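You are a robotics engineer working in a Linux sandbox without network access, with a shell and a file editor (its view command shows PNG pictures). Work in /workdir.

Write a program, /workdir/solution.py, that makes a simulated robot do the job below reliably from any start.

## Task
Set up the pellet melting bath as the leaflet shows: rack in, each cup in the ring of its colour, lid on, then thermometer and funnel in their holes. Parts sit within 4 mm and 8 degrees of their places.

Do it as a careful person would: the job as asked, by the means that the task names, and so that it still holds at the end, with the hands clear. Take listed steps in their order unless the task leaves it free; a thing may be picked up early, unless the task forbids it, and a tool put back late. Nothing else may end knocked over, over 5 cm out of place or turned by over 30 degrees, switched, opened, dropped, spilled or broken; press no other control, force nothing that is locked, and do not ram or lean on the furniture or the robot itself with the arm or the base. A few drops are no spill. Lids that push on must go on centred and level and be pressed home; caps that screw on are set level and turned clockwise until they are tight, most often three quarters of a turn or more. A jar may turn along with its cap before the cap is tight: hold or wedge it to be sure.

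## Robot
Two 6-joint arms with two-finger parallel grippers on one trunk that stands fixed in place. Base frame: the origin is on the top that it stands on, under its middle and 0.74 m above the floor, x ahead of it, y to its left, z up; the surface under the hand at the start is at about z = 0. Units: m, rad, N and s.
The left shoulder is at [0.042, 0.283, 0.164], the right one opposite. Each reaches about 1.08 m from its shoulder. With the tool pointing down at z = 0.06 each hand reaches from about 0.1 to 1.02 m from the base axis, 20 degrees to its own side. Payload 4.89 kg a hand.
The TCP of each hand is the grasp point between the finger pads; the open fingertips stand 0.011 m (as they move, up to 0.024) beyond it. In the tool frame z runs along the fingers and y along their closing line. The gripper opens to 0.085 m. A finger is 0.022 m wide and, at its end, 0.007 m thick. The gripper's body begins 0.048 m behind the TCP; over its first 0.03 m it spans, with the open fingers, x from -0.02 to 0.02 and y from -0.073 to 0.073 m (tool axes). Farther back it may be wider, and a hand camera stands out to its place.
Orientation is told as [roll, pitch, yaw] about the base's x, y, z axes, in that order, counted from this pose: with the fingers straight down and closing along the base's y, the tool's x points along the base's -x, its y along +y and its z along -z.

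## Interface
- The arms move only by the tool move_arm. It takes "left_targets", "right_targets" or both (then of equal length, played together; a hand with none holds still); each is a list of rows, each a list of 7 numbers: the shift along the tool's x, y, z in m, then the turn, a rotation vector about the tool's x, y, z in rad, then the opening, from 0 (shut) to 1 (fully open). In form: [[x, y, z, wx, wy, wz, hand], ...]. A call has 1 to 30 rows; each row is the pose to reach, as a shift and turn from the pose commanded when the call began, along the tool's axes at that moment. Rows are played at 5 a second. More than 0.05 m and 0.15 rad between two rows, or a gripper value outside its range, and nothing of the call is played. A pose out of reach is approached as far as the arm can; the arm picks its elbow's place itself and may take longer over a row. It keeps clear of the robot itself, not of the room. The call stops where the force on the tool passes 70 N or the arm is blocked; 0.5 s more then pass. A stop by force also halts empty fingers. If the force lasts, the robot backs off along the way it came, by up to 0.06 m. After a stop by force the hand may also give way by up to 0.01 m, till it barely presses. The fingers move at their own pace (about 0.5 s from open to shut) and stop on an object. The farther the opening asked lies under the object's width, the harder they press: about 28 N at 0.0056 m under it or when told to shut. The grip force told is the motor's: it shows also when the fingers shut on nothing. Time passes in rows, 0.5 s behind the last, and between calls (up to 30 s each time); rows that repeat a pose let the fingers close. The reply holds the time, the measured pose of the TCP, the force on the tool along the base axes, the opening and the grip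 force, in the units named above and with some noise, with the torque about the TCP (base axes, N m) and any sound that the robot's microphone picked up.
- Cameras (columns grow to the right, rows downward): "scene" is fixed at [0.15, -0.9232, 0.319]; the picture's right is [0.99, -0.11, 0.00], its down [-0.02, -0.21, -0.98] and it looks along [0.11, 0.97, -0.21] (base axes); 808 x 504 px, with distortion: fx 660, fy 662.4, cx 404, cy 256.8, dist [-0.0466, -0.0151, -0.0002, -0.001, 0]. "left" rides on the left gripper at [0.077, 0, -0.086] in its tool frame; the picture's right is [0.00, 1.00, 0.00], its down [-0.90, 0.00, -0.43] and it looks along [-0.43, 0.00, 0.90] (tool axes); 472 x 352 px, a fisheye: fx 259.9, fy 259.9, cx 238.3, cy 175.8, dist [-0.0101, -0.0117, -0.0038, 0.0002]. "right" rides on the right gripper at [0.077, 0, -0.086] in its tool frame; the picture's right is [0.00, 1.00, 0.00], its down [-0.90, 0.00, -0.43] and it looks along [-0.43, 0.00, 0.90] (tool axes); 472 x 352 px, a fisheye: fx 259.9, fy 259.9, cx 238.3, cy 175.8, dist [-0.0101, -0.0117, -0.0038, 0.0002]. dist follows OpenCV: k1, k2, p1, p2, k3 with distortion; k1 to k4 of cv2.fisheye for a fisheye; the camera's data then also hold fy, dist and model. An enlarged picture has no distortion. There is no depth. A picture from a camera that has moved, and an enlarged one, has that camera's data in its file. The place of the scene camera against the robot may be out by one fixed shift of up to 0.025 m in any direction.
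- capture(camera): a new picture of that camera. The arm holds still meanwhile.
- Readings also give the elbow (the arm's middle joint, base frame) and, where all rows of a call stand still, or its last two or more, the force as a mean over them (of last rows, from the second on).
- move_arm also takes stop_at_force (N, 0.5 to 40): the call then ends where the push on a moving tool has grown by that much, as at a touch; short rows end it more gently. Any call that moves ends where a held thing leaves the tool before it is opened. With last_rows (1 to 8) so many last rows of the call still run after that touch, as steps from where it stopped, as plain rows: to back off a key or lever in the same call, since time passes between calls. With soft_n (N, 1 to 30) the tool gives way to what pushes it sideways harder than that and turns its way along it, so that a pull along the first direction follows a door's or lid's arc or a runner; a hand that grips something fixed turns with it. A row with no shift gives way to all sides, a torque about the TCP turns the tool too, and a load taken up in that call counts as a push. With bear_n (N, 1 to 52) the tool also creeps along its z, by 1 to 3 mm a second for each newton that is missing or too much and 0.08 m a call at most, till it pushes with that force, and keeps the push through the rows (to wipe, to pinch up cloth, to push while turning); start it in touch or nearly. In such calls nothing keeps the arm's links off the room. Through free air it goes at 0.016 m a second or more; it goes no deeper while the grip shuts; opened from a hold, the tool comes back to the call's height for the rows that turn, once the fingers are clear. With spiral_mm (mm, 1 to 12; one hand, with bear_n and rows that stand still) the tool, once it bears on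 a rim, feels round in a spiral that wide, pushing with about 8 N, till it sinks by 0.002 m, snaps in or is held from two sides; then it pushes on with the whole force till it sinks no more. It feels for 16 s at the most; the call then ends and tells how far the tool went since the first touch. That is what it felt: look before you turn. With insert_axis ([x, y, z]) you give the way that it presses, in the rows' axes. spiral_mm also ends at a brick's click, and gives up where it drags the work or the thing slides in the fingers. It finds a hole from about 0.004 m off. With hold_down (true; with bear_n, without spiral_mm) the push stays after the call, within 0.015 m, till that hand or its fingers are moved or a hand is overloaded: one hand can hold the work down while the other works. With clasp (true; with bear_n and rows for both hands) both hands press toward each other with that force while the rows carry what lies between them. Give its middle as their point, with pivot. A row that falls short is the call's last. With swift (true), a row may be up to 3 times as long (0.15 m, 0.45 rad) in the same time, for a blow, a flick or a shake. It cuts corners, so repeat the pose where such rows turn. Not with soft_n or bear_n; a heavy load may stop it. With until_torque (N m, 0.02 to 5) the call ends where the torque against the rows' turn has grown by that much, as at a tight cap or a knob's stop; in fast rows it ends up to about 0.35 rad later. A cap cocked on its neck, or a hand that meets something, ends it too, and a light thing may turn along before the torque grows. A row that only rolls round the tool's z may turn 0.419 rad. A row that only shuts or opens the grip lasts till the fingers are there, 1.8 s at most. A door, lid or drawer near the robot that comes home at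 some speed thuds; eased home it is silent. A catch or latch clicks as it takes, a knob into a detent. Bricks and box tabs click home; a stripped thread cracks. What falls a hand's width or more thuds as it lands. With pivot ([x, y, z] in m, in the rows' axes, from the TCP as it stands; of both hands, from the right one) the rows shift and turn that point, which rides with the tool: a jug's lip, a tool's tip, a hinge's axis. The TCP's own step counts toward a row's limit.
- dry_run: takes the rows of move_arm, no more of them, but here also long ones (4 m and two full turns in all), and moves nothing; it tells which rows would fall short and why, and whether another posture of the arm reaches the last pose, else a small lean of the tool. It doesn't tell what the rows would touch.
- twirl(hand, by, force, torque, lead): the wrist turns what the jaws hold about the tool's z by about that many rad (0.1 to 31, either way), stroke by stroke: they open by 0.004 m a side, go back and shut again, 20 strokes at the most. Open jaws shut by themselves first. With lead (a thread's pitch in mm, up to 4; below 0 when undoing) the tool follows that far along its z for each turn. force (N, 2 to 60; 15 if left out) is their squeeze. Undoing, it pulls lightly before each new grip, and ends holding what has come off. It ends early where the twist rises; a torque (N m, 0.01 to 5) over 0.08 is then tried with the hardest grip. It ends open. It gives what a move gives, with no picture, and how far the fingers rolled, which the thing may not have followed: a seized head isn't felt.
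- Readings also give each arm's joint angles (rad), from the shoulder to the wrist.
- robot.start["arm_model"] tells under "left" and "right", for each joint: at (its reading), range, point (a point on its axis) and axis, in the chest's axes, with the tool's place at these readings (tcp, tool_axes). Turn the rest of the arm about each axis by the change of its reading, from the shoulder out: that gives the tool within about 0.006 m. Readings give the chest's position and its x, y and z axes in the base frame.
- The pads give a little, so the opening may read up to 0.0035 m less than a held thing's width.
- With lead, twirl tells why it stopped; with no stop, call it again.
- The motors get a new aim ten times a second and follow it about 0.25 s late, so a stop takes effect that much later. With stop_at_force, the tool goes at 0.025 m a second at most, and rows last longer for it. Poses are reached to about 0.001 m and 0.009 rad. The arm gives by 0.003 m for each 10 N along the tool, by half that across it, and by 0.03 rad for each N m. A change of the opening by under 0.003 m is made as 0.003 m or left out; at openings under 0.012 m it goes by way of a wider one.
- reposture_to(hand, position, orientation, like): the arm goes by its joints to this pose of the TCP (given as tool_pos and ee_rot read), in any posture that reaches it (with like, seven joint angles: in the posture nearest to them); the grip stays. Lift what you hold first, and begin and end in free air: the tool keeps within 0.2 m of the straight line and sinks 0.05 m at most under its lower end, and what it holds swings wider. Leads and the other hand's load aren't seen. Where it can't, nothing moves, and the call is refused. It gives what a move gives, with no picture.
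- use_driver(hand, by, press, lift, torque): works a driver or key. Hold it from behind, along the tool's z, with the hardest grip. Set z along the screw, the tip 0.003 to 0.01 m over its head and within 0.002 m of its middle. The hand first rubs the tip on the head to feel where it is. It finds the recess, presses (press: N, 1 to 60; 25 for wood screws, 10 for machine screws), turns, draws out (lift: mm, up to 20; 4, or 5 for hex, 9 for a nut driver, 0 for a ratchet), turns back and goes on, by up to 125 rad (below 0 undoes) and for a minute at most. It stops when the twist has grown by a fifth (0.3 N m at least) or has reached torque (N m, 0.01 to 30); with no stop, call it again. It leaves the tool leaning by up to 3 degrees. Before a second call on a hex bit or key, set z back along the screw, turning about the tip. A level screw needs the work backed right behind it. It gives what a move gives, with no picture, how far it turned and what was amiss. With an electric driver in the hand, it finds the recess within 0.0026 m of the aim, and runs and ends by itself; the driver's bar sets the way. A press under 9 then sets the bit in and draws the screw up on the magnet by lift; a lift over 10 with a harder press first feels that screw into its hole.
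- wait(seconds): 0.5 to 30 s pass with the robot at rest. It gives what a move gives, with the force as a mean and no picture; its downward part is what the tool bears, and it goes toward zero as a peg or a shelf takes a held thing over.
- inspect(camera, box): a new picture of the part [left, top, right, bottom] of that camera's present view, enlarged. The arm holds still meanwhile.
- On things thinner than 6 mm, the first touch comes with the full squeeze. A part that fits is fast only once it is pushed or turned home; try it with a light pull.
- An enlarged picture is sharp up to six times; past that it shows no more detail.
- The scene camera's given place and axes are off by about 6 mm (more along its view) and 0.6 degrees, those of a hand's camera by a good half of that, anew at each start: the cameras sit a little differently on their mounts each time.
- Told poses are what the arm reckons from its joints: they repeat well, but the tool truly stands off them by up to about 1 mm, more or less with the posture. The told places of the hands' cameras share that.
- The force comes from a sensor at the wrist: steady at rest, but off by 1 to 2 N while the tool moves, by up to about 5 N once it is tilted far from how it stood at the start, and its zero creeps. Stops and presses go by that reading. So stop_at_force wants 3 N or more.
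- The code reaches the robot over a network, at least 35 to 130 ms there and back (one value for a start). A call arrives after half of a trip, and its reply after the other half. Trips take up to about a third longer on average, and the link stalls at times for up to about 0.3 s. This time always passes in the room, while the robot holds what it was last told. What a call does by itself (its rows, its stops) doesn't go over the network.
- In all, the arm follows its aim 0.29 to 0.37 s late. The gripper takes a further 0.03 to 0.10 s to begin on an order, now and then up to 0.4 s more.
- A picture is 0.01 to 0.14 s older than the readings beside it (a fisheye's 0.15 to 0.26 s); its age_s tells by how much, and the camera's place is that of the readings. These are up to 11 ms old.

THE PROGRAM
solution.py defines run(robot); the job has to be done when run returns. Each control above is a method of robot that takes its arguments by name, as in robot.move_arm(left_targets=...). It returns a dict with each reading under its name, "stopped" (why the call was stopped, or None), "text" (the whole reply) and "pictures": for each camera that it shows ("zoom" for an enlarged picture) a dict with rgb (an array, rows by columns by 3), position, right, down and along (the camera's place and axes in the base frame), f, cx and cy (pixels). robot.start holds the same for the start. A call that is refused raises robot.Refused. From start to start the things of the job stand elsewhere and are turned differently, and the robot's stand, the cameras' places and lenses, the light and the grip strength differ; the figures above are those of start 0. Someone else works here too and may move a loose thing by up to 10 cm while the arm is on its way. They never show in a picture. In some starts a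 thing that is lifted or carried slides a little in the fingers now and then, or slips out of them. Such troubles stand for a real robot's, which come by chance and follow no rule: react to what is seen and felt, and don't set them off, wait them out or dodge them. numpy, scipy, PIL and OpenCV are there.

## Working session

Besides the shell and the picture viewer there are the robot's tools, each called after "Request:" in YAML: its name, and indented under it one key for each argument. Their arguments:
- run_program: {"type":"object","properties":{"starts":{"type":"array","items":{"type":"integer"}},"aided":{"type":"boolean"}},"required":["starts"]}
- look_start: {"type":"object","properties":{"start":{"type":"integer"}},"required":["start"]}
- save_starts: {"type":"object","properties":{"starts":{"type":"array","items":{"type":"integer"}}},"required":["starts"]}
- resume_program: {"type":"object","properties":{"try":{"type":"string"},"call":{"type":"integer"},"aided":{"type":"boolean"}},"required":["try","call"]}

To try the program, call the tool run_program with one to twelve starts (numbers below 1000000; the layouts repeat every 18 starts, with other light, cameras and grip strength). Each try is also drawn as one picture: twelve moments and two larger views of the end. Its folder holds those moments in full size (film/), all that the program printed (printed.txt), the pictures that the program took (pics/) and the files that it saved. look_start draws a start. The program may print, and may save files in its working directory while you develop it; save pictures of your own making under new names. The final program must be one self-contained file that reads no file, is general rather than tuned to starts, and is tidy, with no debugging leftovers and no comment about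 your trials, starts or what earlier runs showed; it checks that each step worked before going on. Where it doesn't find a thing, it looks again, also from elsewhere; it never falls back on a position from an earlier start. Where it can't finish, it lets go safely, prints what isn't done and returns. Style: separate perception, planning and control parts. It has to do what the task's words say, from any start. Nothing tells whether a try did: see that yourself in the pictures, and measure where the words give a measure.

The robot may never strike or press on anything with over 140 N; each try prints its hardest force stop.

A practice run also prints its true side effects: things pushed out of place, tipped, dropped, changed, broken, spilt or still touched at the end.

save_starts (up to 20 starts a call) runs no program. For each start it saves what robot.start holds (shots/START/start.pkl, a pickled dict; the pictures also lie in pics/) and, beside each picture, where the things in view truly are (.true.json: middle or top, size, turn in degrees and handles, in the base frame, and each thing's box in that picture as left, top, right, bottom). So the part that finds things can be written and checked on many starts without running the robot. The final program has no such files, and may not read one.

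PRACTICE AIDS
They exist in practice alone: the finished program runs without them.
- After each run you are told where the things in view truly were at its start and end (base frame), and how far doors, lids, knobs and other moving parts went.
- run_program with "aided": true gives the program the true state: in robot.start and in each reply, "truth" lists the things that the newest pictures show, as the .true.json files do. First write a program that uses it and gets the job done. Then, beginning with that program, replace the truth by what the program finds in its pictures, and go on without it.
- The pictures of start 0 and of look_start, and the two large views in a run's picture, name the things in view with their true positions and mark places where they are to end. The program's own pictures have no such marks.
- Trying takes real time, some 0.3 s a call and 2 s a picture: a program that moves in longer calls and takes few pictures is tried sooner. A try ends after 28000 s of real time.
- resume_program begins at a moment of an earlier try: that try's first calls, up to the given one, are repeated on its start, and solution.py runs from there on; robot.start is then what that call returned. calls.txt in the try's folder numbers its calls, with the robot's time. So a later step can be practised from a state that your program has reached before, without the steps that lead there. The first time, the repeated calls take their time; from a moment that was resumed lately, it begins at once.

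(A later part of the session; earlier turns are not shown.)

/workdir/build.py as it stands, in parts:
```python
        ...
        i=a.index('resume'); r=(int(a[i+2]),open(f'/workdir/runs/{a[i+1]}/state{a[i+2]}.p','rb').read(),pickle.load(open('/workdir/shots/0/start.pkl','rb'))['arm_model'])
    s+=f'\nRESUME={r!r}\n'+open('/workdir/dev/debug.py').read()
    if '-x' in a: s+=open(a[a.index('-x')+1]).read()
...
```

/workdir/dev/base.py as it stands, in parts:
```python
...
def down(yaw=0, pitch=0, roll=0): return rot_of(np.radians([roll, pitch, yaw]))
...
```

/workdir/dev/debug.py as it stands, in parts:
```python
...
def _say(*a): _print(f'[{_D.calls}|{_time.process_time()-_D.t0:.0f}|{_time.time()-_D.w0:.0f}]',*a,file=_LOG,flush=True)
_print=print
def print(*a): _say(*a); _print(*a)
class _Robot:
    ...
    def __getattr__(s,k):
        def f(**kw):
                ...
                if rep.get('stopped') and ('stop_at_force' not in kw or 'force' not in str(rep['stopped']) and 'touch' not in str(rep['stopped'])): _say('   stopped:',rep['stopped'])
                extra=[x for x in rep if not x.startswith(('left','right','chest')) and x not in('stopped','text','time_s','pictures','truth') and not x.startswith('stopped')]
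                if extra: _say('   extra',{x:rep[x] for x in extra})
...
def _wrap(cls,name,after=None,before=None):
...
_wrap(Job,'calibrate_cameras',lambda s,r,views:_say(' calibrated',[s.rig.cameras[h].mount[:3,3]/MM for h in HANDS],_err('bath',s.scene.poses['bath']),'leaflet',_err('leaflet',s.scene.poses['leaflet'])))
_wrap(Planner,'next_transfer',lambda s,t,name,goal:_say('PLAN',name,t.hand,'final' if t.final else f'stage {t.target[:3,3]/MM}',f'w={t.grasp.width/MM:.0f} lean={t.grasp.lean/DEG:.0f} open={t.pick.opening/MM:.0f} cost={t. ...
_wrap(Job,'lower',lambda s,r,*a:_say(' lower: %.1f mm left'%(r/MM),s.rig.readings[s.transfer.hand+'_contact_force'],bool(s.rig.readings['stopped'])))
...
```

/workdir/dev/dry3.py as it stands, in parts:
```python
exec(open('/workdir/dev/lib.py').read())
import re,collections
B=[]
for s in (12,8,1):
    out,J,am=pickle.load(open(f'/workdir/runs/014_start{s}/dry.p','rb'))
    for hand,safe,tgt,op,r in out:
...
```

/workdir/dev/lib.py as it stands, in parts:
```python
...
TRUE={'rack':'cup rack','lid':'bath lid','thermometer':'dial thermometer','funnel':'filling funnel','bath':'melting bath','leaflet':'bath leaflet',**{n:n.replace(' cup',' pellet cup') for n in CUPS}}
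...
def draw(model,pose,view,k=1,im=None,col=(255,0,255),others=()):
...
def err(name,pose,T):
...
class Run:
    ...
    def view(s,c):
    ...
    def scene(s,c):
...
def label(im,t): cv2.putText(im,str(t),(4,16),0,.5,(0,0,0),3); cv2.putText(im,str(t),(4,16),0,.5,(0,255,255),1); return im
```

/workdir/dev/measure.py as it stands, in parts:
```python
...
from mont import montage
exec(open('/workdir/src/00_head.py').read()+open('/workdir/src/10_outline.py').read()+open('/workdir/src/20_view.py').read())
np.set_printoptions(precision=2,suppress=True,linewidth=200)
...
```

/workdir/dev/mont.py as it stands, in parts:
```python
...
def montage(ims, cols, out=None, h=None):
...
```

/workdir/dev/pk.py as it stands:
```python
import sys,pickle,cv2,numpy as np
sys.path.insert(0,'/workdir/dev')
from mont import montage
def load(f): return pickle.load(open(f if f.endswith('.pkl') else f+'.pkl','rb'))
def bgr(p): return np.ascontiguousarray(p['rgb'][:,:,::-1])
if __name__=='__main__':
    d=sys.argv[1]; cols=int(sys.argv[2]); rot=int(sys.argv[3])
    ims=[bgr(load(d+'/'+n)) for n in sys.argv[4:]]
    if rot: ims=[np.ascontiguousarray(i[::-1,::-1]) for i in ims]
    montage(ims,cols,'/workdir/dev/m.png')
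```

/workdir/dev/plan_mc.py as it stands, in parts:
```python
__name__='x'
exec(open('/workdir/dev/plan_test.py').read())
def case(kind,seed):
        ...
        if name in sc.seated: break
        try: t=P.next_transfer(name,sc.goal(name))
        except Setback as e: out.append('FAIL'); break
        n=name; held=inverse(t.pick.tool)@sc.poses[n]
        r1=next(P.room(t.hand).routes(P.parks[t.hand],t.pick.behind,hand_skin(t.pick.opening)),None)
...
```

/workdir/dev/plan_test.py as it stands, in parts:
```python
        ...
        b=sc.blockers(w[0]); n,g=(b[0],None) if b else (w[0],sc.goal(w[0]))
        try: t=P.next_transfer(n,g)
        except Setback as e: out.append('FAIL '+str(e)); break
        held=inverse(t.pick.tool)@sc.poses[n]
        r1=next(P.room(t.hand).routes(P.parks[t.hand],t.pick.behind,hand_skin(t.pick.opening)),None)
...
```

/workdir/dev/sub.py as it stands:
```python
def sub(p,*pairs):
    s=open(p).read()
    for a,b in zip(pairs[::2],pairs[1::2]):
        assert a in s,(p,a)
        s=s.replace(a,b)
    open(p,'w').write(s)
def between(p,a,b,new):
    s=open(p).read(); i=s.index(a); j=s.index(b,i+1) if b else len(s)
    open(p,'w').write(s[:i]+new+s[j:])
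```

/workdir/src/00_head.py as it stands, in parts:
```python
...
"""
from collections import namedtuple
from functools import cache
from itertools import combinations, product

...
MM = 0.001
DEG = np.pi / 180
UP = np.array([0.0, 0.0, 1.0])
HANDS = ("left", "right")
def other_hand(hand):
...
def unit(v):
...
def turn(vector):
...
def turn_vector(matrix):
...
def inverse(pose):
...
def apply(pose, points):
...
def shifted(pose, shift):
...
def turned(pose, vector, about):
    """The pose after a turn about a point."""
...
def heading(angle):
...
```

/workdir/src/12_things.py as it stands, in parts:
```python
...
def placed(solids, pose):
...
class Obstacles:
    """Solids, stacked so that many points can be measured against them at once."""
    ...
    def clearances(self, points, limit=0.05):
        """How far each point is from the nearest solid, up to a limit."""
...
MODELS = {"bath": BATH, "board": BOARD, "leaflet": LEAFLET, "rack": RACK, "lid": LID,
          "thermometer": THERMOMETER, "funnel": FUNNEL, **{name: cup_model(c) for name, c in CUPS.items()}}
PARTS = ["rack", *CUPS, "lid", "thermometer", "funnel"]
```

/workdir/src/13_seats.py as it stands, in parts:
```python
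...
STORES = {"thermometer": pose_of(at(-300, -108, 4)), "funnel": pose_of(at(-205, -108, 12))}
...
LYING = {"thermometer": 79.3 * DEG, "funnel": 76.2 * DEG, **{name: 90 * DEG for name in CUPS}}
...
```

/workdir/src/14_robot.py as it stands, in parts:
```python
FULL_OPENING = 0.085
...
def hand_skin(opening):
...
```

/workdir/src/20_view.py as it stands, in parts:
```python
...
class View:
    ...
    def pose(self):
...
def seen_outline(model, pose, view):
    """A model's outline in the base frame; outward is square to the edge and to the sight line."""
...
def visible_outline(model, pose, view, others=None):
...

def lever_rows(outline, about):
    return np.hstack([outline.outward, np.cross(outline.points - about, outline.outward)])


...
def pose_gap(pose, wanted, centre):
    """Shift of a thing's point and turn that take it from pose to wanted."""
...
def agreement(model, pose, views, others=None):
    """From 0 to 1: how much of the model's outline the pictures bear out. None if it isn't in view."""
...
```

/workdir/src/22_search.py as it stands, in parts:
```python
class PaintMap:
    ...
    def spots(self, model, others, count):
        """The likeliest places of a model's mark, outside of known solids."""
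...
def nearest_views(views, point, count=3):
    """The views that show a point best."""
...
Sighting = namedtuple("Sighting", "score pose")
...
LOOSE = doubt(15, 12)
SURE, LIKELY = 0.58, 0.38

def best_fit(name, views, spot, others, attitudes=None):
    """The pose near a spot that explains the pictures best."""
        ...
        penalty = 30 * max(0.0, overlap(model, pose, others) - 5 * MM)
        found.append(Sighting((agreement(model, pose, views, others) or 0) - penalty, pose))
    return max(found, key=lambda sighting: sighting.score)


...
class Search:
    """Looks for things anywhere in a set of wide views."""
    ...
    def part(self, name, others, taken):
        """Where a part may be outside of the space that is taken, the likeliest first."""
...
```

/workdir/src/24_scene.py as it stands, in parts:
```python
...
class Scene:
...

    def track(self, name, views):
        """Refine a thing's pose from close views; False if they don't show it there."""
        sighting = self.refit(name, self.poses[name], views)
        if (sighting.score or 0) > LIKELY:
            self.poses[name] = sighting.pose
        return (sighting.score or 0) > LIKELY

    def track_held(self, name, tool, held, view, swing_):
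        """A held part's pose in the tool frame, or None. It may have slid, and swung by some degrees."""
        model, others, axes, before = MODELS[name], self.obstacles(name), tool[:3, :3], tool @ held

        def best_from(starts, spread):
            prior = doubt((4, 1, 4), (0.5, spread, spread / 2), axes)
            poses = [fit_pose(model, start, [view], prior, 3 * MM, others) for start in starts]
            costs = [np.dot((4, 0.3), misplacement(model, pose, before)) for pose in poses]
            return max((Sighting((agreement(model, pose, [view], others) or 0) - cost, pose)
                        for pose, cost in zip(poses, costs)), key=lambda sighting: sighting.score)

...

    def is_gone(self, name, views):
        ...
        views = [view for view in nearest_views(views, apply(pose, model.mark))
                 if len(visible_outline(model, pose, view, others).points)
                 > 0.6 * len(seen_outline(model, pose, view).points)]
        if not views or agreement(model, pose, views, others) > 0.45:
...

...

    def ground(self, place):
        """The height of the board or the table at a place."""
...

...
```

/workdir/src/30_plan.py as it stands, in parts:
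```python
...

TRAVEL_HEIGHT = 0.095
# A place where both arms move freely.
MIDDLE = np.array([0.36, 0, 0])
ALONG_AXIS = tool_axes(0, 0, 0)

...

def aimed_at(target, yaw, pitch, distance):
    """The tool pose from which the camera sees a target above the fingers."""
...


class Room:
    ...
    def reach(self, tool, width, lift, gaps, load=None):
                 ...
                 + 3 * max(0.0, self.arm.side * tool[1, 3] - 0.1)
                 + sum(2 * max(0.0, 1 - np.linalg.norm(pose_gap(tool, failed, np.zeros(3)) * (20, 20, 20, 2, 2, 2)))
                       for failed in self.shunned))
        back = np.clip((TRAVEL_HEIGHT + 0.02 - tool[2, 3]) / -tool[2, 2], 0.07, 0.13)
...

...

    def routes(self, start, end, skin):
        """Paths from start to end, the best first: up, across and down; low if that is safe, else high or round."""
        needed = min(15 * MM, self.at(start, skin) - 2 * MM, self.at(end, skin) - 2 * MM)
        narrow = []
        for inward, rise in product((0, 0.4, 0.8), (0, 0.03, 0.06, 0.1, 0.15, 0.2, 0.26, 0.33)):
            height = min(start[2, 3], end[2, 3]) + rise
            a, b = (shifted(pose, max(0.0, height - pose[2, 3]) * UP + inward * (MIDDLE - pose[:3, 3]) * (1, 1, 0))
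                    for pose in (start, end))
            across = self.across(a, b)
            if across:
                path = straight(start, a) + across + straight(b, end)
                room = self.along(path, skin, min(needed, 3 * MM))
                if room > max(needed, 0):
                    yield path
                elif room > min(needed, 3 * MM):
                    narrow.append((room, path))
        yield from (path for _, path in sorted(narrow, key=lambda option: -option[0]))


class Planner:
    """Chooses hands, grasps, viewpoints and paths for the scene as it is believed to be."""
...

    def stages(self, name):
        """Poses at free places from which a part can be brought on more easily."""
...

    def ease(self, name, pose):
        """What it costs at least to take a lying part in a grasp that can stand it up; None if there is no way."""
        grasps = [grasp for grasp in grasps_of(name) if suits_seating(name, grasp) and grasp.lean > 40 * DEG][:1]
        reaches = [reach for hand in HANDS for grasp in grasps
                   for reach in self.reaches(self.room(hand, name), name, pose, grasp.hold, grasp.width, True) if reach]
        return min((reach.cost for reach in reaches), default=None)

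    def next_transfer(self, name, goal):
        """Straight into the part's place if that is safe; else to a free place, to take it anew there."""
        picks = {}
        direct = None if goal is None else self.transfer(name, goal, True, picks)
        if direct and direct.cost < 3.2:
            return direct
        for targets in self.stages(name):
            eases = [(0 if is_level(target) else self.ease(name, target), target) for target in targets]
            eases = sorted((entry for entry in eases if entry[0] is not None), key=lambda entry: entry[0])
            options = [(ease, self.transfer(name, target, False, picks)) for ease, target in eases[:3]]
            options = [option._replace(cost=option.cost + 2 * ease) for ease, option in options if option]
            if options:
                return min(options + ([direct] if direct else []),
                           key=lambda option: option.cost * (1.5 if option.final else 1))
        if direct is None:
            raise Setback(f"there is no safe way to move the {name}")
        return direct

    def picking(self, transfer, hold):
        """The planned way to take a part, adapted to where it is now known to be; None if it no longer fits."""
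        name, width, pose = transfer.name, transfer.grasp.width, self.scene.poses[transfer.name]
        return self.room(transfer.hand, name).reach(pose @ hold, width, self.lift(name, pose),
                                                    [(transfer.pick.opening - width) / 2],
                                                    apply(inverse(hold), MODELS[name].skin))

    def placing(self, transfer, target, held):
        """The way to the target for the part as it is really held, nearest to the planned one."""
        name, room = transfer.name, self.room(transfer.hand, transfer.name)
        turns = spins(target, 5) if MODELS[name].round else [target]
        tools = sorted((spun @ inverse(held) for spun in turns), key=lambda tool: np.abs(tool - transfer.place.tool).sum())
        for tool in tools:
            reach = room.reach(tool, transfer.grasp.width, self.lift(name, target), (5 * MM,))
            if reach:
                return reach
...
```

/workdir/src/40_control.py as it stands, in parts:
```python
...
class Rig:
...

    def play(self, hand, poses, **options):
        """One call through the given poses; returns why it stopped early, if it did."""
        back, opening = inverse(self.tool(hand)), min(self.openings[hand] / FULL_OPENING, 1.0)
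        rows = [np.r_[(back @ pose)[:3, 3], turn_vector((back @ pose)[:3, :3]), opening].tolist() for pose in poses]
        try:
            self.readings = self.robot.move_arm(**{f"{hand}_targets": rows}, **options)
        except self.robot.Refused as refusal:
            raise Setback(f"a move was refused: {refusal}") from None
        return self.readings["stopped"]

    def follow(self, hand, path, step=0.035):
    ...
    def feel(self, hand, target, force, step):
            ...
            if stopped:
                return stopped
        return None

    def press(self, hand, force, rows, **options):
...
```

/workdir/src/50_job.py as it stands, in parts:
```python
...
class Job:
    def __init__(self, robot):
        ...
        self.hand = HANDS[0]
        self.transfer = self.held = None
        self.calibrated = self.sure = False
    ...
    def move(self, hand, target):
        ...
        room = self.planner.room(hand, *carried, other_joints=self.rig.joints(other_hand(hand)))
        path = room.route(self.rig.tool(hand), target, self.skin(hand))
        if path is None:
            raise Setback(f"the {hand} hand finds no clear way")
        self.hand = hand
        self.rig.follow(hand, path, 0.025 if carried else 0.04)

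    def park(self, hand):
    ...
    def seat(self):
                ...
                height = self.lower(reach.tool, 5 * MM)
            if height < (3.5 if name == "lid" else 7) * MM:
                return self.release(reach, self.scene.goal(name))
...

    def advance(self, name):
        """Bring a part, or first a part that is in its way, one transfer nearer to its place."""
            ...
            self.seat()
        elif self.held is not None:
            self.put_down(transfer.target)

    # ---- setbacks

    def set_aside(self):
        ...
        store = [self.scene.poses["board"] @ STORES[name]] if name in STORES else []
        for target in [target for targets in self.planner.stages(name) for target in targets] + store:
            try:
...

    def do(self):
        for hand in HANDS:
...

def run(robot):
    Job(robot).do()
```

```bash
cd /workdir; export OMP_NUM_THREADS=1 OPENBLAS_NUM_THREADS=1; python - <<'E'
exec(open('/workdir/dev/sub.py').read())
between('src/30_plan.py','    def routes(self','class Planner:','''    def routes(self, start, end, skin):
        """Paths from start to end, the best first: away from the robot if need be, up, across and down."""
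        needed = min(15 * MM, self.at(start, skin) - 2 * MM, self.at(end, skin) - 2 * MM)
        narrow = []
        for ahead, rise in product((0, 0.08, 0.16), (0, 0.03, 0.06, 0.1, 0.15, 0.2, 0.26, 0.33)):
            height = min(start[2, 3], end[2, 3]) + rise
            a, d = (shifted(pose, (np.clip(0.4 - pose[0, 3], 0, ahead), 0, 0)) for pose in (start, end))
            b, c = (shifted(pose, max(0.0, height - pose[2, 3]) * UP) for pose in (a, d))
            across = self.across(b, c)
            if across:
                path = straight(start, a) + straight(a, b) + across + straight(c, d) + straight(d, end)
                room = self.along(path, skin, min(needed, 3 * MM))
                if room > max(needed, 0):
                    yield path
                elif room > min(needed, 3 * MM):
                    narrow.append((room, path))
        yield from (path for _, path in sorted(narrow, key=lambda option: -option[0]))


''')
sub('src/30_plan.py',"# A place where both arms move freely.\nMIDDLE = np.array([0.36, 0, 0])\n","")
E
for s in 19 38; do python dev/plan_mc.py thermometer $s $((s+1)); done; (timeout 500 python dev/plan_mc.py cup 80 170 > /tmp/mc_cup.txt &  (timeout 250 python dev/plan_mc.py funnel 0 50;  timeout 100 python dev/plan_mc.py upcup 0 50; timeout 70 python dev/plan_mc.py lid 0 30; timeout 70 python dev/plan_mc.py rack 0 30) > /tmp/mc_th.txt; wait);  grep -c . /tmp/mc_cup.txt /tmp/mc_th.txt; grep -n "FAIL\|NOROUTE\|LOOP" /tmp/mc_cup.txt /tmp/mc_th.txt; head -20 /tmp/mc_th.txt
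```

```text
19 L10 [ 346. -105.] [ 213. -416.] dir -23 r w38 b60 c2.3 1s
38 L4 [ 296. -105.] [ 186. -388.] dir -5 r w38 b45 c1.8 1s
/tmp/mc_cup.txt:90
/tmp/mc_th.txt:160
/tmp/mc_cup.txt:4:83 L13 [346.  -5.] [110. 264.] dir -129 l(200,420) w38 b-60 c3.0 | r w38 b0 c1.9 NOROUTE1 NOROUTE2 4s
/tmp/mc_cup.txt:5:84 L11 [346.  -5.] [ 484. -341.] dir 158 l(339,200) w38 b60 c4.0 NOROUTE2 | l w38 b0 c0.1 3s
/tmp/mc_cup.txt:7:86 L17 [ 346. -105.] [ 226. -393.] dir -101 l(479,130 ly) w38 b90 c5.4 NOROUTE1 NOROUTE2 | l w38 b30 c3.2 4s
/tmp/mc_cup.txt:14:93 L17 [ 346. -105.] [282. 356.] dir -33 l(220,380) w38 b-60 c2.6 | r w38 b0 c1.5 NOROUTE1 7s
/tmp/mc_cup.txt:15:94 L0 [ 346. -105.] [398. 363.] dir -176 r(379,300) w38 b60 c5.9 NOROUTE1 | l w38 b0 c0.2 6s
/tmp/mc_cup.txt:21:100 L13 [346.  -5.] [222. 407.] dir -91 r(190,440 ly) w38 b-90 c6.6 NOROUTE1 | l w38 b30 c3.0 5s
/tmp/mc_cup.txt:39:118 L7 [ 346. -205.] [432. 263.] dir 155 r(459,260) w38 b60 c4.4 NOROUTE1 | l w38 b0 c0.8 14s
/tmp/mc_cup.txt:42:121 L4 [ 296. -105.] [ 440. -382.] dir -94 FAIL 3s
/tmp/mc_cup.txt:46:125 L8 [296. -55.] [104. 307.] dir -39 FAIL 2s
/tmp/mc_cup.txt:51:130 L13 [346.  -5.] [165. 449.] dir -92 l(178,501 ly) w60 b-90 c7.6 NOROUTE2 | l(200,500) w38 b-45 c2.7 NOROUTE2 | l w38 b15 c1.9 NOROUTE1 NOROUTE2 9s
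/tmp/mc_cup.txt:88:167 L13 [346.  -5.] [500. 443.] dir -76 l(479,480) w38 b-60 c3.1 NOROUTE2 | l w38 b0 c0.1 3s
/tmp/mc_th.txt:34:33 L15 [ 346. -105.] [323. 283.] dir 156 r w50 b60 c3.0 NOROUTE2 1s
/tmp/mc_th.txt:36:35 L1 [346.  -5.] [ 337. -315.] dir -157 l w50 b60 c3.1 NOROUTE1 2s
/tmp/mc_th.txt:118:17 L13 [346.  -5.] [264. 236.] dir 0 FAIL 0s
/tmp/mc_th.txt:121:20 L16 [ 346. -105.] [249. 378.] dir 0 r w22 b0 c1.3 NOROUTE1 NOROUTE2 8s
0 L15 [ 346. -105.] [324.  26.] dir -166 l(442,317 ly) w12 b-75 c4.0 | l w50 b45 c1.8 3s
1 L8 [296. -55.] [ 474. -394.] dir -152 r(517,-377 ly) w50 b-75 c3.1 | r w50 b30 c1.8 4s
2 L15 [ 346. -105.] [233. 384.] dir -166 l(242,437 ly) w12 b-75 c4.2 | l w50 b15 c1.7 5s
3 L14 [346. -55.] [ 495. -358.] dir -143 r w50 b60 c2.8 1s
4 L13 [346.  -5.] [ 104. -192.] dir 91 r w50 b45 c1.7 2s
5 L12 [ 346. -105.] [481. -89.] dir 109 r(246,-339 ly) w12 b75 c3.6 | r w50 b45 c1.6 4s
6 L8 [296. -55.] [426. 277.] dir -135 l w50 b45 c2.1 1s
7 L17 [ 346. -105.] [498. 127.] dir 115 l w50 b45 c2.1 3s
8 L12 [ 346. -105.] [ 302. -308.] dir 66 r w50 b60 c2.1 1s
9 L7 [ 346. -205.] [395. -14.] dir -179 r w50 b45 c2.1 1s
10 L13 [346.  -5.] [345. 417.] dir 12 l w50 b30 c1.4 1s
11 L2 [ 346. -105.] [540. 397.] dir 32 l w50 b60 c2.2 1s
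12 L11 [346.  -5.] [370. 190.] dir 103 l w50 b45 c1.8 2s
13 L16 [ 346. -105.] [464.   6.] dir 93 r w50 b45 c2.1 4s
14 L2 [ 346. -105.] [ 204. -167.] dir 89 r w50 b30 c1.7 2s
15 L16 [ 346. -105.] [ 486. -428.] dir 77 r w50 b60 c2.1 2s
16 L9 [ 346. -105.] [545. 212.] dir 98 l w50 b15 c2.1 2s
17 L13 [346.  -5.] [486. 182.] dir -178 l w50 b45 c1.8 2s
18 L16 [ 346. -105.] [ 249. -432.] dir 155 r(299,-433 ly) w50 b-90 c3.1 | r w50 b45 c1.8 5s
19 L10 [ 346. -105.] [ 213. -416.] dir -23 r w50 b45 c2.2 1s
```

```bash
cd /workdir; export OMP_NUM_THREADS=1 OPENBLAS_NUM_THREADS=1; python - <<'E'
import pickle,re,collections
C=collections.Counter()
for s in (12,8,1):
    for *_,r in pickle.load(open(f'/workdir/runs/014_start{s}/dry.p','rb'))[0]:
        C[re.sub(r'^\w+ hand','',r.split('(')[0])]+=1
print(C)
E
sed -n '/\[140|/,/\[230|/p' runs/012_start16/log.txt | cut -c1-200; tail -30 runs/012_start16/log.txt | cut -c1-200
```

```text
Counter({' would fall short: row 7 ': 1466, 'every row is in reach': 1066, ' would fall short: row 6, 7 ': 160, ' would fall short: row 5, 6, 7 ': 8})
[140|30|371]    stopped: stopped in row 10 (right hand): the held thing left the tool; the commanded pose is now the measured one
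[140|30|371] Setback: the right arm didn't get through: stopped in row 10 (right hand): the held thing left the tool; the commanded pose is now the measured one
[154|32|396]  search white cup [0.79] err=[438.2 370.3  30.1] tilt 17.8/90
[158|33|406]  study white cup False err=[443.8 370.2  -9.6] tilt 90.7/90
[158|33|406]  found white cup False 
[158|33|406] Setback: not in sight: white cup
[178|36|437]  search white cup [0.81, 0.13, 0.08, 0.0] err=[422.1 -22.5  17.3] tilt 30.5/90
[183|36|448]  study white cup False err=[418.2 -30.   27.8] tilt 55.1/90
[183|36|448]  found white cup False 
[183|36|448] Setback: not in sight: white cup
[196|38|472]  search white cup [0.76] err=[449.1 370.4   8.6] tilt 9.0/90
[196|38|473]  found white cup [609.3  69.6   0. ] err=[456.3 370.6  11. ] tilt 0.0/90
[196|41|476] Setback: there is no safe way to move the white cup
[210|45|500] Setback: there is no safe way to move the white cup
[224|49|524] Setback: there is no safe way to move the white cup
[238|53|553] Setback: there is no safe way to move the white cup
[252|57|580] Setback: there is no safe way to move the white cup
[266|61|605] Setback: there is no safe way to move the white cup
[280|65|630] Setback: there is no safe way to move the white cup
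[294|69|654] Setback: there is no safe way to move the white cup
[308|73|678] Setback: there is no safe way to move the white cup
[322|77|701] Setback: there is no safe way to move the white cup
[337|78|724] Not in place: white cup, brown cup, lid, thermometer, funnel
[337|78|724] END 607.2
[126|27|345]  lower: 0.9 mm left [-0.8, -0.3, 0.1] True
[130|27|351]  track black cup True 0.70 err=[-0.2 -0.7 -0.1] tilt 0.0/0
[130|27|351]  judge black cup True [0.4 0. ]
[131|29|354] PLAN white cup right final w=38 lean=30 open=60 cost=2.11 (0.59,1.09)
[133|29|359]  track white cup True 0.68 err=[ 0.2 -0.4 -0.3] tilt 0.0/0
[136|30|363]  track white cup True 0.67 err=[ 0.2 -0.2 -0.6] tilt 0.0/0
[140|30|371]    stopped: stopped in row 10 (right hand): the held thing left the tool; the commanded pose is now the measured one
[140|30|371] Setback: the right arm didn't get through: stopped in row 10 (right hand): the held thing left the tool; the commanded pose is now the measured one
[154|32|396]  search white cup [0.79] err=[438.2 370.3  30.1] tilt 17.8/90
[158|33|406]  study white cup False err=[443.8 370.2  -9.6] tilt 90.7/90
[158|33|406]  found white cup False 
[158|33|406] Setback: not in sight: white cup
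[178|36|437]  search white cup [0.81, 0.13, 0.08, 0.0] err=[422.1 -22.5  17.3] tilt 30.5/90
[183|36|448]  study white cup False err=[418.2 -30.   27.8] tilt 55.1/90
[183|36|448]  found white cup False 
[183|36|448] Setback: not in sight: white cup
[196|38|472]  search white cup [0.76] err=[449.1 370.4   8.6] tilt 9.0/90
[196|38|473]  found white cup [609.3  69.6   0. ] err=[456.3 370.6  11. ] tilt 0.0/90
[196|41|476] Setback: there is no safe way to move the white cup
[210|45|500] Setback: there is no safe way to move the white cup
[224|49|524] Setback: there is no safe way to move the white cup
[238|53|553] Setback: there is no safe way to move the white cup
[252|57|580] Setback: there is no safe way to move the white cup
[266|61|605] Setback: there is no safe way to move the white cup
[280|65|630] Setback: there is no safe way to move the white cup
[294|69|654] Setback: there is no safe way to move the white cup
[308|73|678] Setback: there is no safe way to move the white cup
[322|77|701] Setback: there is no safe way to move the white cup
[337|78|724] Not in place: white cup, brown cup, lid, thermometer, funnel
[337|78|724] END 607.2
```

```bash
cd /workdir; export OMP_NUM_THREADS=1 OPENBLAS_NUM_THREADS=1; cat > dev/t3.py <<'E'
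exec(open('/workdir/dev/lib.py').read())
R=Run('012_start16'); cs=[c for c in sorted(R.recs) if 141<c<=154]; V=[R.view(c) for c in cs]; sc=R.scene(cs[0]); print(cs,list(sc.poses))
n='white cup'; S=Search(V); taken=sc.taken(n,True); others=sc.obstacles(n)
print([p.round(3) for p in S.paints.spots(MODELS[n],taken,12)])
r=S.part(n,others,taken); print([(x.score,x.pose[:3,3]) for x in r])
c=R.recs[cs[-1]]['truth'][TRUE[n]]['centre']; near=nearest_views(V,np.array(c)); t=best_fit(n,near,np.array(c),others); print(t.score,err(n,t.pose,R.recs[cs[-1]]['truth']))
ims=[]
for v in V:
    im=draw(MODELS[n],r[0].pose,v,others=others); im=draw(MODELS[n],t.pose,v,im=im,col=(0,255,0),others=others); ims.append(label(im,v.call))
montage(ims,4,'dev/m.png')
E
python dev/t3.py
```

```text
[143, 144, 146, 147, 150, 151, 153, 154] ['bath', 'board', 'leaflet', 'lid', 'rack', 'funnel', 'thermometer', 'black cup', 'brown cup', 'yellow cup']
[array([ 0.15, -0.3 ,  0.03]), array([ 0.3 , -0.04,  0.04]), array([ 0.3 , -0.3 ,  0.12]), array([ 0.3 , -0.39,  0.12]), array([ 0.51, -0.12,  0.06]), array([ 0.47, -0.12,  0.12]), array([ 0.12, -0.17,  0.12]), array([ 0.49, -0.07,  0.09]), array([ 0.51, -0.22,  0.04]), array([ 0.62, -0.32,  0.01]), array([ 0.47, -0.21,  0.12]), array([ 0.47, -0.04,  0.12])]
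[(np.float64(0.7906690712574442), array([0.58, 0.07, 0.02]))]
0.8011422990414752 d=[0.4 0.5 0.7] tilt 89.9/90
```

View /workdir/dev/m.png

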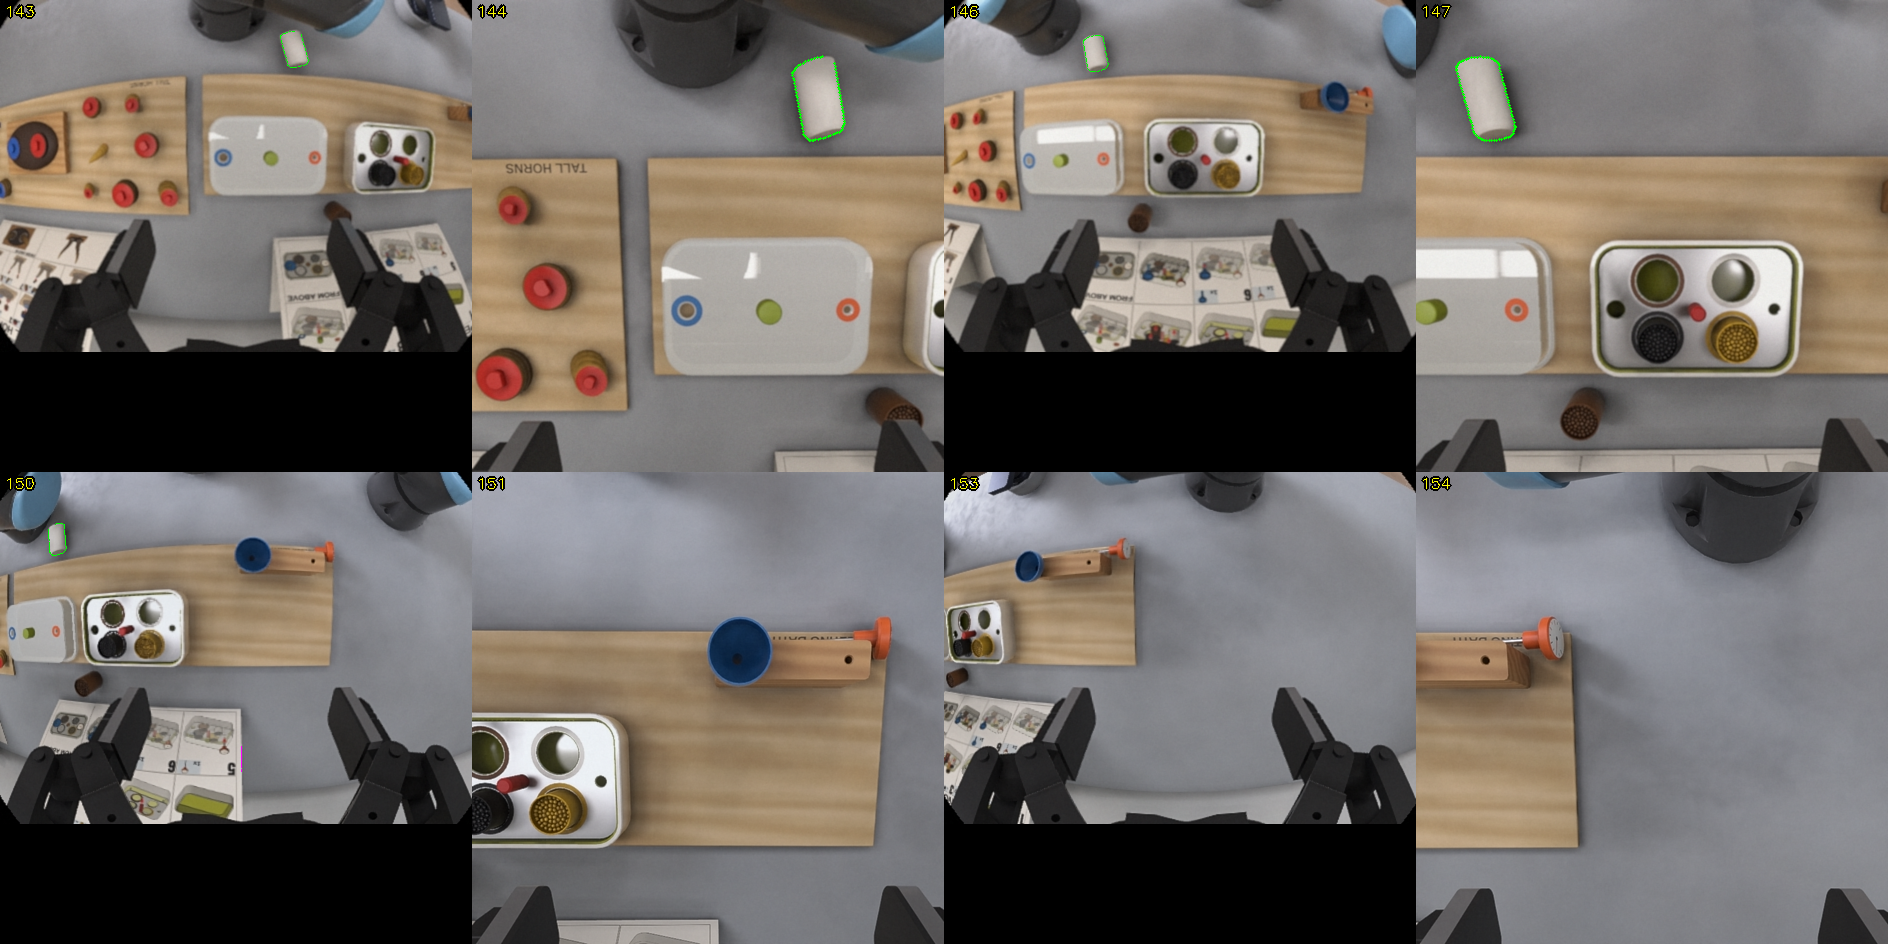

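```bash
cd /workdir; export OMP_NUM_THREADS=1 OPENBLAS_NUM_THREADS=1; python - <<'E'
exec(open('/workdir/dev/sub.py').read())
sub('src/00_head.py',"from collections import namedtuple\n","import re\nfrom collections import namedtuple\nfrom contextlib import suppress\n")
sub('src/20_view.py','''def lever_rows(''','''def visible_share(model, pose, view, others):
    return len(visible_outline(model, pose, view, others).points) / len(seen_outline(model, pose, view).points)


def lever_rows(''')
sub('src/22_search.py','''        found.append(Sighting((agreement(model, pose, views, others) or 0) - penalty, pose))''',
'''        shown = min(1.0, max(visible_share(model, pose, view, others) for view in views) / 0.55)
        found.append(Sighting((agreement(model, pose, views, others) or 0) * shown ** 2 - penalty, pose))''')
sub('src/24_scene.py','''                 if len(visible_outline(model, pose, view, others).points)
                 > 0.6 * len(seen_outline(model, pose, view).points)]''','''                 if visible_share(model, pose, view, others) > 0.6]''')
between('src/24_scene.py','    def track(self','    def track_held','''    def track(self, name, views):
        """Refine a thing's pose from close views, tilting it if they insist; False if they don't show it there."""
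        model, pose = MODELS[name], self.poses[name]
        best = self.refit(name, pose, views)
        if name in PARTS and is_level(pose) and best.score is not None:
            # Leaning on a rim, one side of the part is raised and the other one isn't.
            sides = [apply(pose, 2 * model.skin.mean(0) - heading(angle * DEG) * model.skin.max(0))
                     for angle in range(0, 360, 90)]
            tilted = [self.refit(name, turned(pose, 5 * DEG * unit(np.cross(UP, side - pose[:3, 3])), side), views)
                      for side in (sides if best.score < CLEAR else ())]
            best = max([best] + [entry for entry in tilted if (entry.score or 0) > best.score + 0.1],
                       key=lambda entry: entry.score)
        if (best.score or 0) > LIKELY:
            self.poses[name] = best.pose
        return (best.score or 0) > LIKELY

''')
sub('src/22_search.py',"SURE, LIKELY = 0.58, 0.38","CLEAR, SURE, LIKELY = 0.68, 0.58, 0.38")
sub('src/24_scene.py','''    def ground(self''','''    def neighbour(self, name):
        """The nearest loose part, if there is one within a hand's width."""
        body = Obstacles(placed(MODELS[name].solids, self.poses[name]))
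        gaps = {other: body.clearances(apply(self.poses[other], MODELS[other].skin), 0.1).min()
                for other in PARTS if other != name and other in self.poses and other not in self.seated}
        return min((other for other in gaps if gaps[other] < 0.07), key=gaps.get, default=None)

    def ground(self''')
# planner
sub('src/30_plan.py','''sum(2 * max(0.0, 1 - np.linalg.norm(pose_gap(tool, failed, np.zeros(3)) * (20, 20, 20, 2, 2, 2)))
                       for failed in self.shunned))''','''sum(weight * max(0.0, 1 - np.linalg.norm(pose_gap(tool, failed, np.zeros(3)) * SHUNNED_RANGE))
                       for failed, weight in self.shunned))''',
"TRAVEL_HEIGHT = 0.095\n","TRAVEL_HEIGHT = 0.095\n# A tool pose that has failed counts against others within 5 cm and 30 degrees of it.\nSHUNNED_RANGE = 1 / np.repeat((0.05, 30 * DEG), 3)\n")
between('src/30_plan.py','    def stages(self','    def picking(self','''    def ease(self, name, pose):
        """What it costs at least to take a part at a pose in a grasp that can seat it; None if there is no way."""
        grasp = next(grasp for grasp in grasps_of(name)
                     if suits_seating(name, grasp) and (is_level(pose) or grasp.lean > 40 * DEG))
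        reaches = [reach for hand in HANDS
                   for reach in self.reaches(self.room(hand, name), name, pose, grasp.hold, grasp.width, True) if reach]
        return min((reach.cost + grasp.cost for reach in reaches), default=None)

    def stages(self, name):
        """Poses at free places from which a part can be brought on, standing ones first, as (ease, pose)."""
        standing = [] if name in STORES else [self.scene.poses["bath"][:3, :3]]
        lying = [turn(LYING[name] * heading(angle * DEG)) for angle in range(0, 360, 45) if name in LYING]
        places = self.scene.free_places(name)
        for attitudes, group in ((standing, places), (lying, places[:2]), (lying, places[2:])):
            poses = [self.scene.resting_pose(name, place, axes) for place in group for axes in attitudes]
            stages = [(self.ease(name, pose), pose) for pose in poses]
            yield sorted((stage for stage in stages if stage[0] is not None), key=lambda stage: stage[0])[:6]

    def next_transfer(self, name, goal):
        """Straight into the part's place if that is safe; else to a free place, to take it anew there; or None."""
        picks = {}
        direct = None if goal is None else self.transfer(name, goal, True, picks)
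        if direct and direct.cost < 3.2:
            return direct
        options = [direct._replace(cost=1.5 * direct.cost)] if direct else []
        for stages in self.stages(name):
            staged = [(ease, self.transfer(name, target, False, picks)) for ease, target in stages]
            options += [option._replace(cost=option.cost + 2 * ease) for ease, option in staged if option]
            if any(not option.final and option.cost < 7 for option in options):
                break
        return min(options, key=lambda option: option.cost, default=None)

    def ways(self, transfer, start):
        """The hand's paths to the part and from there on to its place; None for one that there is no room for."""
        name, pick, place = transfer.name, transfer.pick, transfer.place
        load = apply(inverse(pick.tool) @ self.scene.poses[name], MODELS[name].skin)
        there = self.room(transfer.hand).routes(start, pick.behind, hand_skin(pick.opening))
        onward = self.room(transfer.hand, name).routes(pick.above, place.above,
                                                       np.vstack([hand_skin(transfer.grasp.width), load]))
        return next(there, None), next(onward, None)

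''')
# control
sub('src/40_control.py','''    def play(self, hand, poses, **options):
        """One call through the given poses; returns why it stopped early, if it did."""
        back, opening = inverse(self.tool(hand)), min(self.openings[hand] / FULL_OPENING, 1.0)
        rows = [np.r_[(back @ pose)[:3, 3], turn_vector((back @ pose)[:3, :3]), opening].tolist() for pose in poses]
        try:
            self.readings = self.robot.move_arm(**{f"{hand}_targets": rows}, **options)
        except self.robot.Refused as refusal:
            raise Setback(f"a move was refused: {refusal}") from None
        return self.readings["stopped"]
''','''    def targets(self, hand, poses):
        """The rows of a call through some poses. Their turns run on past half a turn."""
        back, opening = inverse(self.tool(hand)), min(self.openings[hand] / FULL_OPENING, 1.0)
        rows, vector = [], np.zeros(3)
        for pose in poses:
            short = turn_vector((back @ pose)[:3, :3])
            vector = min(short, short - 2 * np.pi * unit(short), key=lambda option: np.linalg.norm(option - vector))
            rows.append([*(back @ pose)[:3, 3].tolist(), *vector.tolist(), opening])
        return {f"{hand}_targets": rows}

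    def play(self, hand, poses, **options):
        """One call through the given poses; returns why it stopped early, if it did."""
        try:
            self.readings = self.robot.move_arm(**self.targets(hand, poses), **options)
        except self.robot.Refused as refusal:
            raise Setback(f"a move was refused: {refusal}") from None
        return self.readings["stopped"]

    def out_of_reach(self, hand, poses):
        """The numbers of those poses of a path that the robot says it would fall short of."""
        try:
            told = re.search(r"fall short: rows? ([\\d, ]+)", self.robot.dry_run(**self.targets(hand, poses))["text"])
        except self.robot.Refused:
            return set()
        return {int(number) - 1 for number in re.findall(r"\\d+", told.group(1))} if told else set()
''','''                return stopped
        return None
''','''                return stopped
        return None if self.is_at(hand, target, 4 * MM, 3 * DEG) else "it fell short"
''')
sub('src/30_plan.py','''def aimed_at(''','''def thinned(path, count):
    """At most count poses of a path, evenly spread, ending with its last."""
    return [path[i] for i in np.unique(np.linspace(len(path) - 1, 0, count, endpoint=False).astype(int))]


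def aimed_at(''')
sub('src/50_job.py','''        path = room.route(self.rig.tool(hand), target, self.skin(hand))
        if path is None:
            raise Setback(f"the {hand} hand finds no clear way")
        self.hand = hand
        self.rig.follow(hand, path, 0.025 if carried else 0.04)
''','''        for path in room.routes(self.rig.tool(hand), target, self.skin(hand)):
            if not self.rig.out_of_reach(hand, thinned(path, 24)):
                self.hand = hand
                return self.rig.follow(hand, path, 0.025 if carried else 0.04)
        raise Setback(f"the {hand} hand finds no clear way")
''',"self.transfer = self.held = None","self.transfer = self.held = self.aim = None",
'''            if height < (3.5 if name == "lid" else 7) * MM:''','''            if height < (7 if MODELS[name].round else 3) * MM:''')
between('src/50_job.py','    def advance(self','    # ---- setbacks','''    def rehearse(self, transfer):
        """Ask the robot whether it can follow a transfer; returns the tool pose that is the trouble, if any."""
        hand, pick, place = transfer.hand, transfer.pick, transfer.place
        self.park(other_hand(hand))
        path = []
        for reach, way, poses in zip((pick, place), self.planner.ways(transfer, self.rig.tool(hand)),
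                                     ((pick.behind, pick.tool, pick.above), (place.above, place.tool, place.behind))):
            if way is None:
                return reach.tool
            path += thinned(way, 10) + list(poses)
            if max(self.rig.out_of_reach(hand, path), default=-1) >= len(path) - len(poses):
                return reach.tool
        return None

    def plan(self, name, goal):
        """The best next transfer of a part that the robot can follow; None if there is none."""
        for _ in range(12):
            transfer = self.planner.next_transfer(name, goal)
            trouble = None if transfer is None else self.rehearse(transfer)
            if trouble is None:
                return transfer
            self.planner.shunned[transfer.hand].append((trouble, 8))
        return None

    def advance(self, name):
        """Bring a part, or first a part that is in its way, one transfer nearer to its place."""
        if name not in self.scene.poses:
            raise Setback(f"the {name} hasn't been found")
        blockers = self.scene.blockers(name)
        transfer = self.plan(blockers[0], None) if blockers else self.plan(name, self.scene.goal(name))
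        neighbour = self.scene.neighbour(name)
        transfer = transfer or neighbour and self.plan(neighbour, None)
        if transfer is None:
            self.scene.forget(name)
            self.failed_searches += 1
            raise Setback(f"there is no safe way to move the {name}")
        self.aim = transfer.pick.tool
        self.pick(transfer)
        self.aim = transfer.place.tool
        if self.held is not None and transfer.final:
            self.seat()
        elif self.held is not None:
            self.put_down(transfer.target)

''')
sub('src/50_job.py',"[target for targets in self.planner.stages(name) for target in targets] + store:","chain((target for stages in self.planner.stages(name) for _, target in stages), store):",
'''        if self.held is not None:
            self.scene.forget(self.transfer.name)
            self.held = None
''','''        if self.held is not None:
            self.scene.forget(self.transfer.name)
            self.held = self.aim = None
''')
sub('src/00_head.py',"from itertools import combinations, product","from itertools import chain, combinations, product")
between('src/50_job.py','    def do(self):','def run(robot)','''    def recover(self, setback):
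        """Get clear, and see to it that the next plan starts from a new look and differs from the last."""
        print(f"Setback: {setback}")
        self.sure = False
        with suppress(Setback):
            self.back_off()
        if self.aim is not None:
            self.planner.shunned[self.hand].append((self.aim, 0.8))

    def do(self):
        for hand in HANDS:
            tool = self.rig.tool(hand)
            with suppress(Setback):
                self.go_straight(hand, shifted(tool, max(0.0, 0.42 - tool[2, 3]) * UP), step=0.04)
        for _ in range(MOST_STEPS):
            self.aim = None
            try:
                if not self.step():
                    break
            except Setback as setback:
                self.recover(setback)
        if self.held is not None:
            with suppress(Setback):
                self.let_go()
        for hand in (self.hand, other_hand(self.hand)):
            with suppress(Setback):
                self.park(hand)
        waiting = [name for name in PARTS if name not in self.scene.seated]
        print(f"Not in place: {', '.join(waiting)}" if waiting else "The bath is set up.")


''')
sub('dev/debug.py',"'pictures','truth')","'pictures','truth','head pan, tilt')",
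"_wrap(Planner,'next_transfer',lambda s,t,name,goal:_say(","_wrap(Job,'rehearse',lambda s,r,t:r is not None and _say(' REHEARSAL FAILED at','pick' if r is t.pick.tool else 'place',r[:3,3]/MM,r[:3,2]*10))\n_wrap(Rig,'out_of_reach',lambda s,r,hand,poses:r and _say('   dry',hand,sorted(r),'of',len(poses)))\n_wrap(Planner,'next_transfer',lambda s,t,name,goal:_say('PLAN',name,'NONE') if t is None else _say(",
"def print(*a): _say(*a); _print(*a)","_SEEN=set()\ndef print(*a):\n    _say(*a)\n    if a not in _SEEN: _print(str(a[0])[:110])\n    _SEEN.add(a)")
sub('dev/plan_mc.py',"        try: t=P.next_transfer(name,sc.goal(name))\n        except Setback as e: out.append('FAIL'); break\n","        t=P.next_transfer(name,sc.goal(name))\n        if t is None: out.append('FAIL'); break\n")
sub('dev/plan_test.py',"        try: t=P.next_transfer(n,g)\n        except Setback as e: out.append('FAIL '+str(e)); break\n","        t=P.next_transfer(n,g)\n        if t is None: out.append('FAIL '+n); break\n")
E
python build.py; (python dev/plan_test.py 0 1 2 3 4 5 6 7 8 > /tmp/a.txt & python dev/plan_test.py 9 10 11 12 13 14 15 16 17 > /tmp/b.txt; wait); cat /tmp/a.txt /tmp/b.txt
```

```text
2146 lines
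0 rack:l b0 c0.6 | yello:l b0 c1.6 NOROUTE1 | black:r b0 c0.1 | white:l b0 c0.4 | brown:r b0 c0.1 | lid:r b0 c0.1 | therm:l(stage 261,281) b75 c4.4 | therm:l b30 c1.8 | funne:r b0 c0.3 14s
1 rack:l b0 c0.1 | yello:l b0 c0.1 | black:r b0 c0.2 | white:r b0 c0.2 | brown:l b0 c0.2 | lid:r b0 c0.2 | FAIL thermometer 8s
2 rack:l b0 c0.6 | yello:r b0 c0.1 | black:r b0 c0.0 | white:r b-15 c1.0 | brown:r b0 c0.0 | lid:r b0 c0.1 | therm:l(stage 261,281) w11 b-90 c6.3 | therm:l b30 c1.8 | funne:r b0 c0.3 16s
3 rack:l b0 c0.2 | yello:l b0 c0.3 | black:r b0 c0.4 | white:r b-15 c1.0 | brown:r b0 c0.2 | lid:r b0 c0.1 | therm:l b30 c2.5 | funne:r b0 c0.3 14s
4 rack:l b0 c0.4 | yello:r b-15 c0.9 | black:r b15 c1.8 | white:r b30 c3.0 | brown:r b0 c0.3 | lid:r b0 c0.1 | therm:l b0 c0.2 | funne:r b0 c0.3 16s
5 rack:l b0 c0.5 | yello:r b0 c0.1 | black:r b0 c0.1 | white:l b0 c1.5 NOROUTE1 | brown:r b0 c0.0 | lid:r b0 c0.1 | therm:l(stage 261,358) b-90 c4.9 | therm:l b30 c2.0 | funne:r b0 c0.3 21s
6 rack:l b0 c0.2 | yello:r b0 c0.1 | black:l b0 c0.3 | white:r b30 c2.2 | brown:l b0 c0.3 | lid:r b0 c0.1 | therm:l b60 c2.7 | funne:l b0 c0.3 12s
7 rack:r b0 c0.1 | yello:r b0 c0.1 | black:r(stage 509,100) b-105 c6.4 | black:l(stage 399,280) b-60 c2.5 | black:l b0 c0.8 | white:l b0 c1.9 NOROUTE1 | brown:r b0 c0.1 | lid:r b0 c0.1 | therm:l(stage 261,258) b-90 c3.8 | therm:l b45 c2.0 | funne:r b0 c0.2 47s
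8 rack:r b0 c0.4 | yello:r b0 c0.1 | black:l b0 c0.4 | white:r b30 c2.8 | brown:r b0 c0.3 | lid:r b0 c0.1 | therm:l(stage 241,418) w11 b-90 c6.2 | therm:l b30 c1.8 | funne:l b0 c0.3 16s
9 rack:l b0 c0.5 | yello:l b0 c0.3 | black:r b0 c0.1 | white:r b-15 c1.0 | brown:r b0 c0.2 | lid:r b0 c0.1 | therm:l b60 c2.5 | funne:r b0 c0.3 11s
10 rack:l b0 c0.3 | yello:r b0 c0.1 | black:r b0 c0.1 | white:r b-15 c1.0 | brown:r b0 c0.1 | lid:r b0 c0.1 | therm:l b15 c1.1 | funne:r b0 c0.3 13s
11 rack:l b0 c0.1 | yello:l b0 c0.3 | black:r b-15 c1.0 | white:l b0 c0.1 | brown:l b0 c0.3 | lid:r b0 c0.1 | therm:l b0 c1.2 | funne:l b0 c0.2 9s
12 rack:l b0 c0.4 | yello:r b-15 c0.9 | black:r b0 c0.1 | white:l b0 c0.3 | brown:r b0 c0.2 | lid:r b0 c0.1 | therm:l b60 c2.6 | funne:r b0 c0.3 8s
13 rack:l b0 c0.6 | yello:r b0 c0.1 | black:l b0 c0.2 | white:r b0 c0.2 | brown:l b0 c0.3 | lid:r b0 c0.5 | therm:l b15 c1.0 | funne:l b0 c0.2 8s
14 rack:l b0 c0.2 | yello:r b-15 c1.0 | black:l b0 c0.3 | white:r b-15 c1.0 | brown:l b0 c0.2 | lid:r b0 c0.1 | FAIL thermometer 14s
15 rack:l b0 c0.3 | yello:r b-15 c1.5 | black:r b0 c0.1 | white:r b-15 c1.0 | brown:r b0 c0.1 | lid:r b0 c0.1 | therm:l(stage 261,281) b-105 c5.4 | therm:l b30 c1.8 | funne:r b0 c0.3 18s
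16 rack:l b0 c0.5 | yello:r b0 c0.1 | black:r b0 c0.1 | white:r b30 c2.2 | brown:r b0 c0.0 | lid:r b0 c0.1 | FAIL thermometer 18s
17 rack:l b0 c0.4 | yello:r b0 c0.1 | black:r b0 c0.1 | white:r b-15 c1.0 | brown:r b0 c0.2 | lid:r b0 c0.1 | therm:l b30 c2.4 | funne:r b0 c0.3 23s
```

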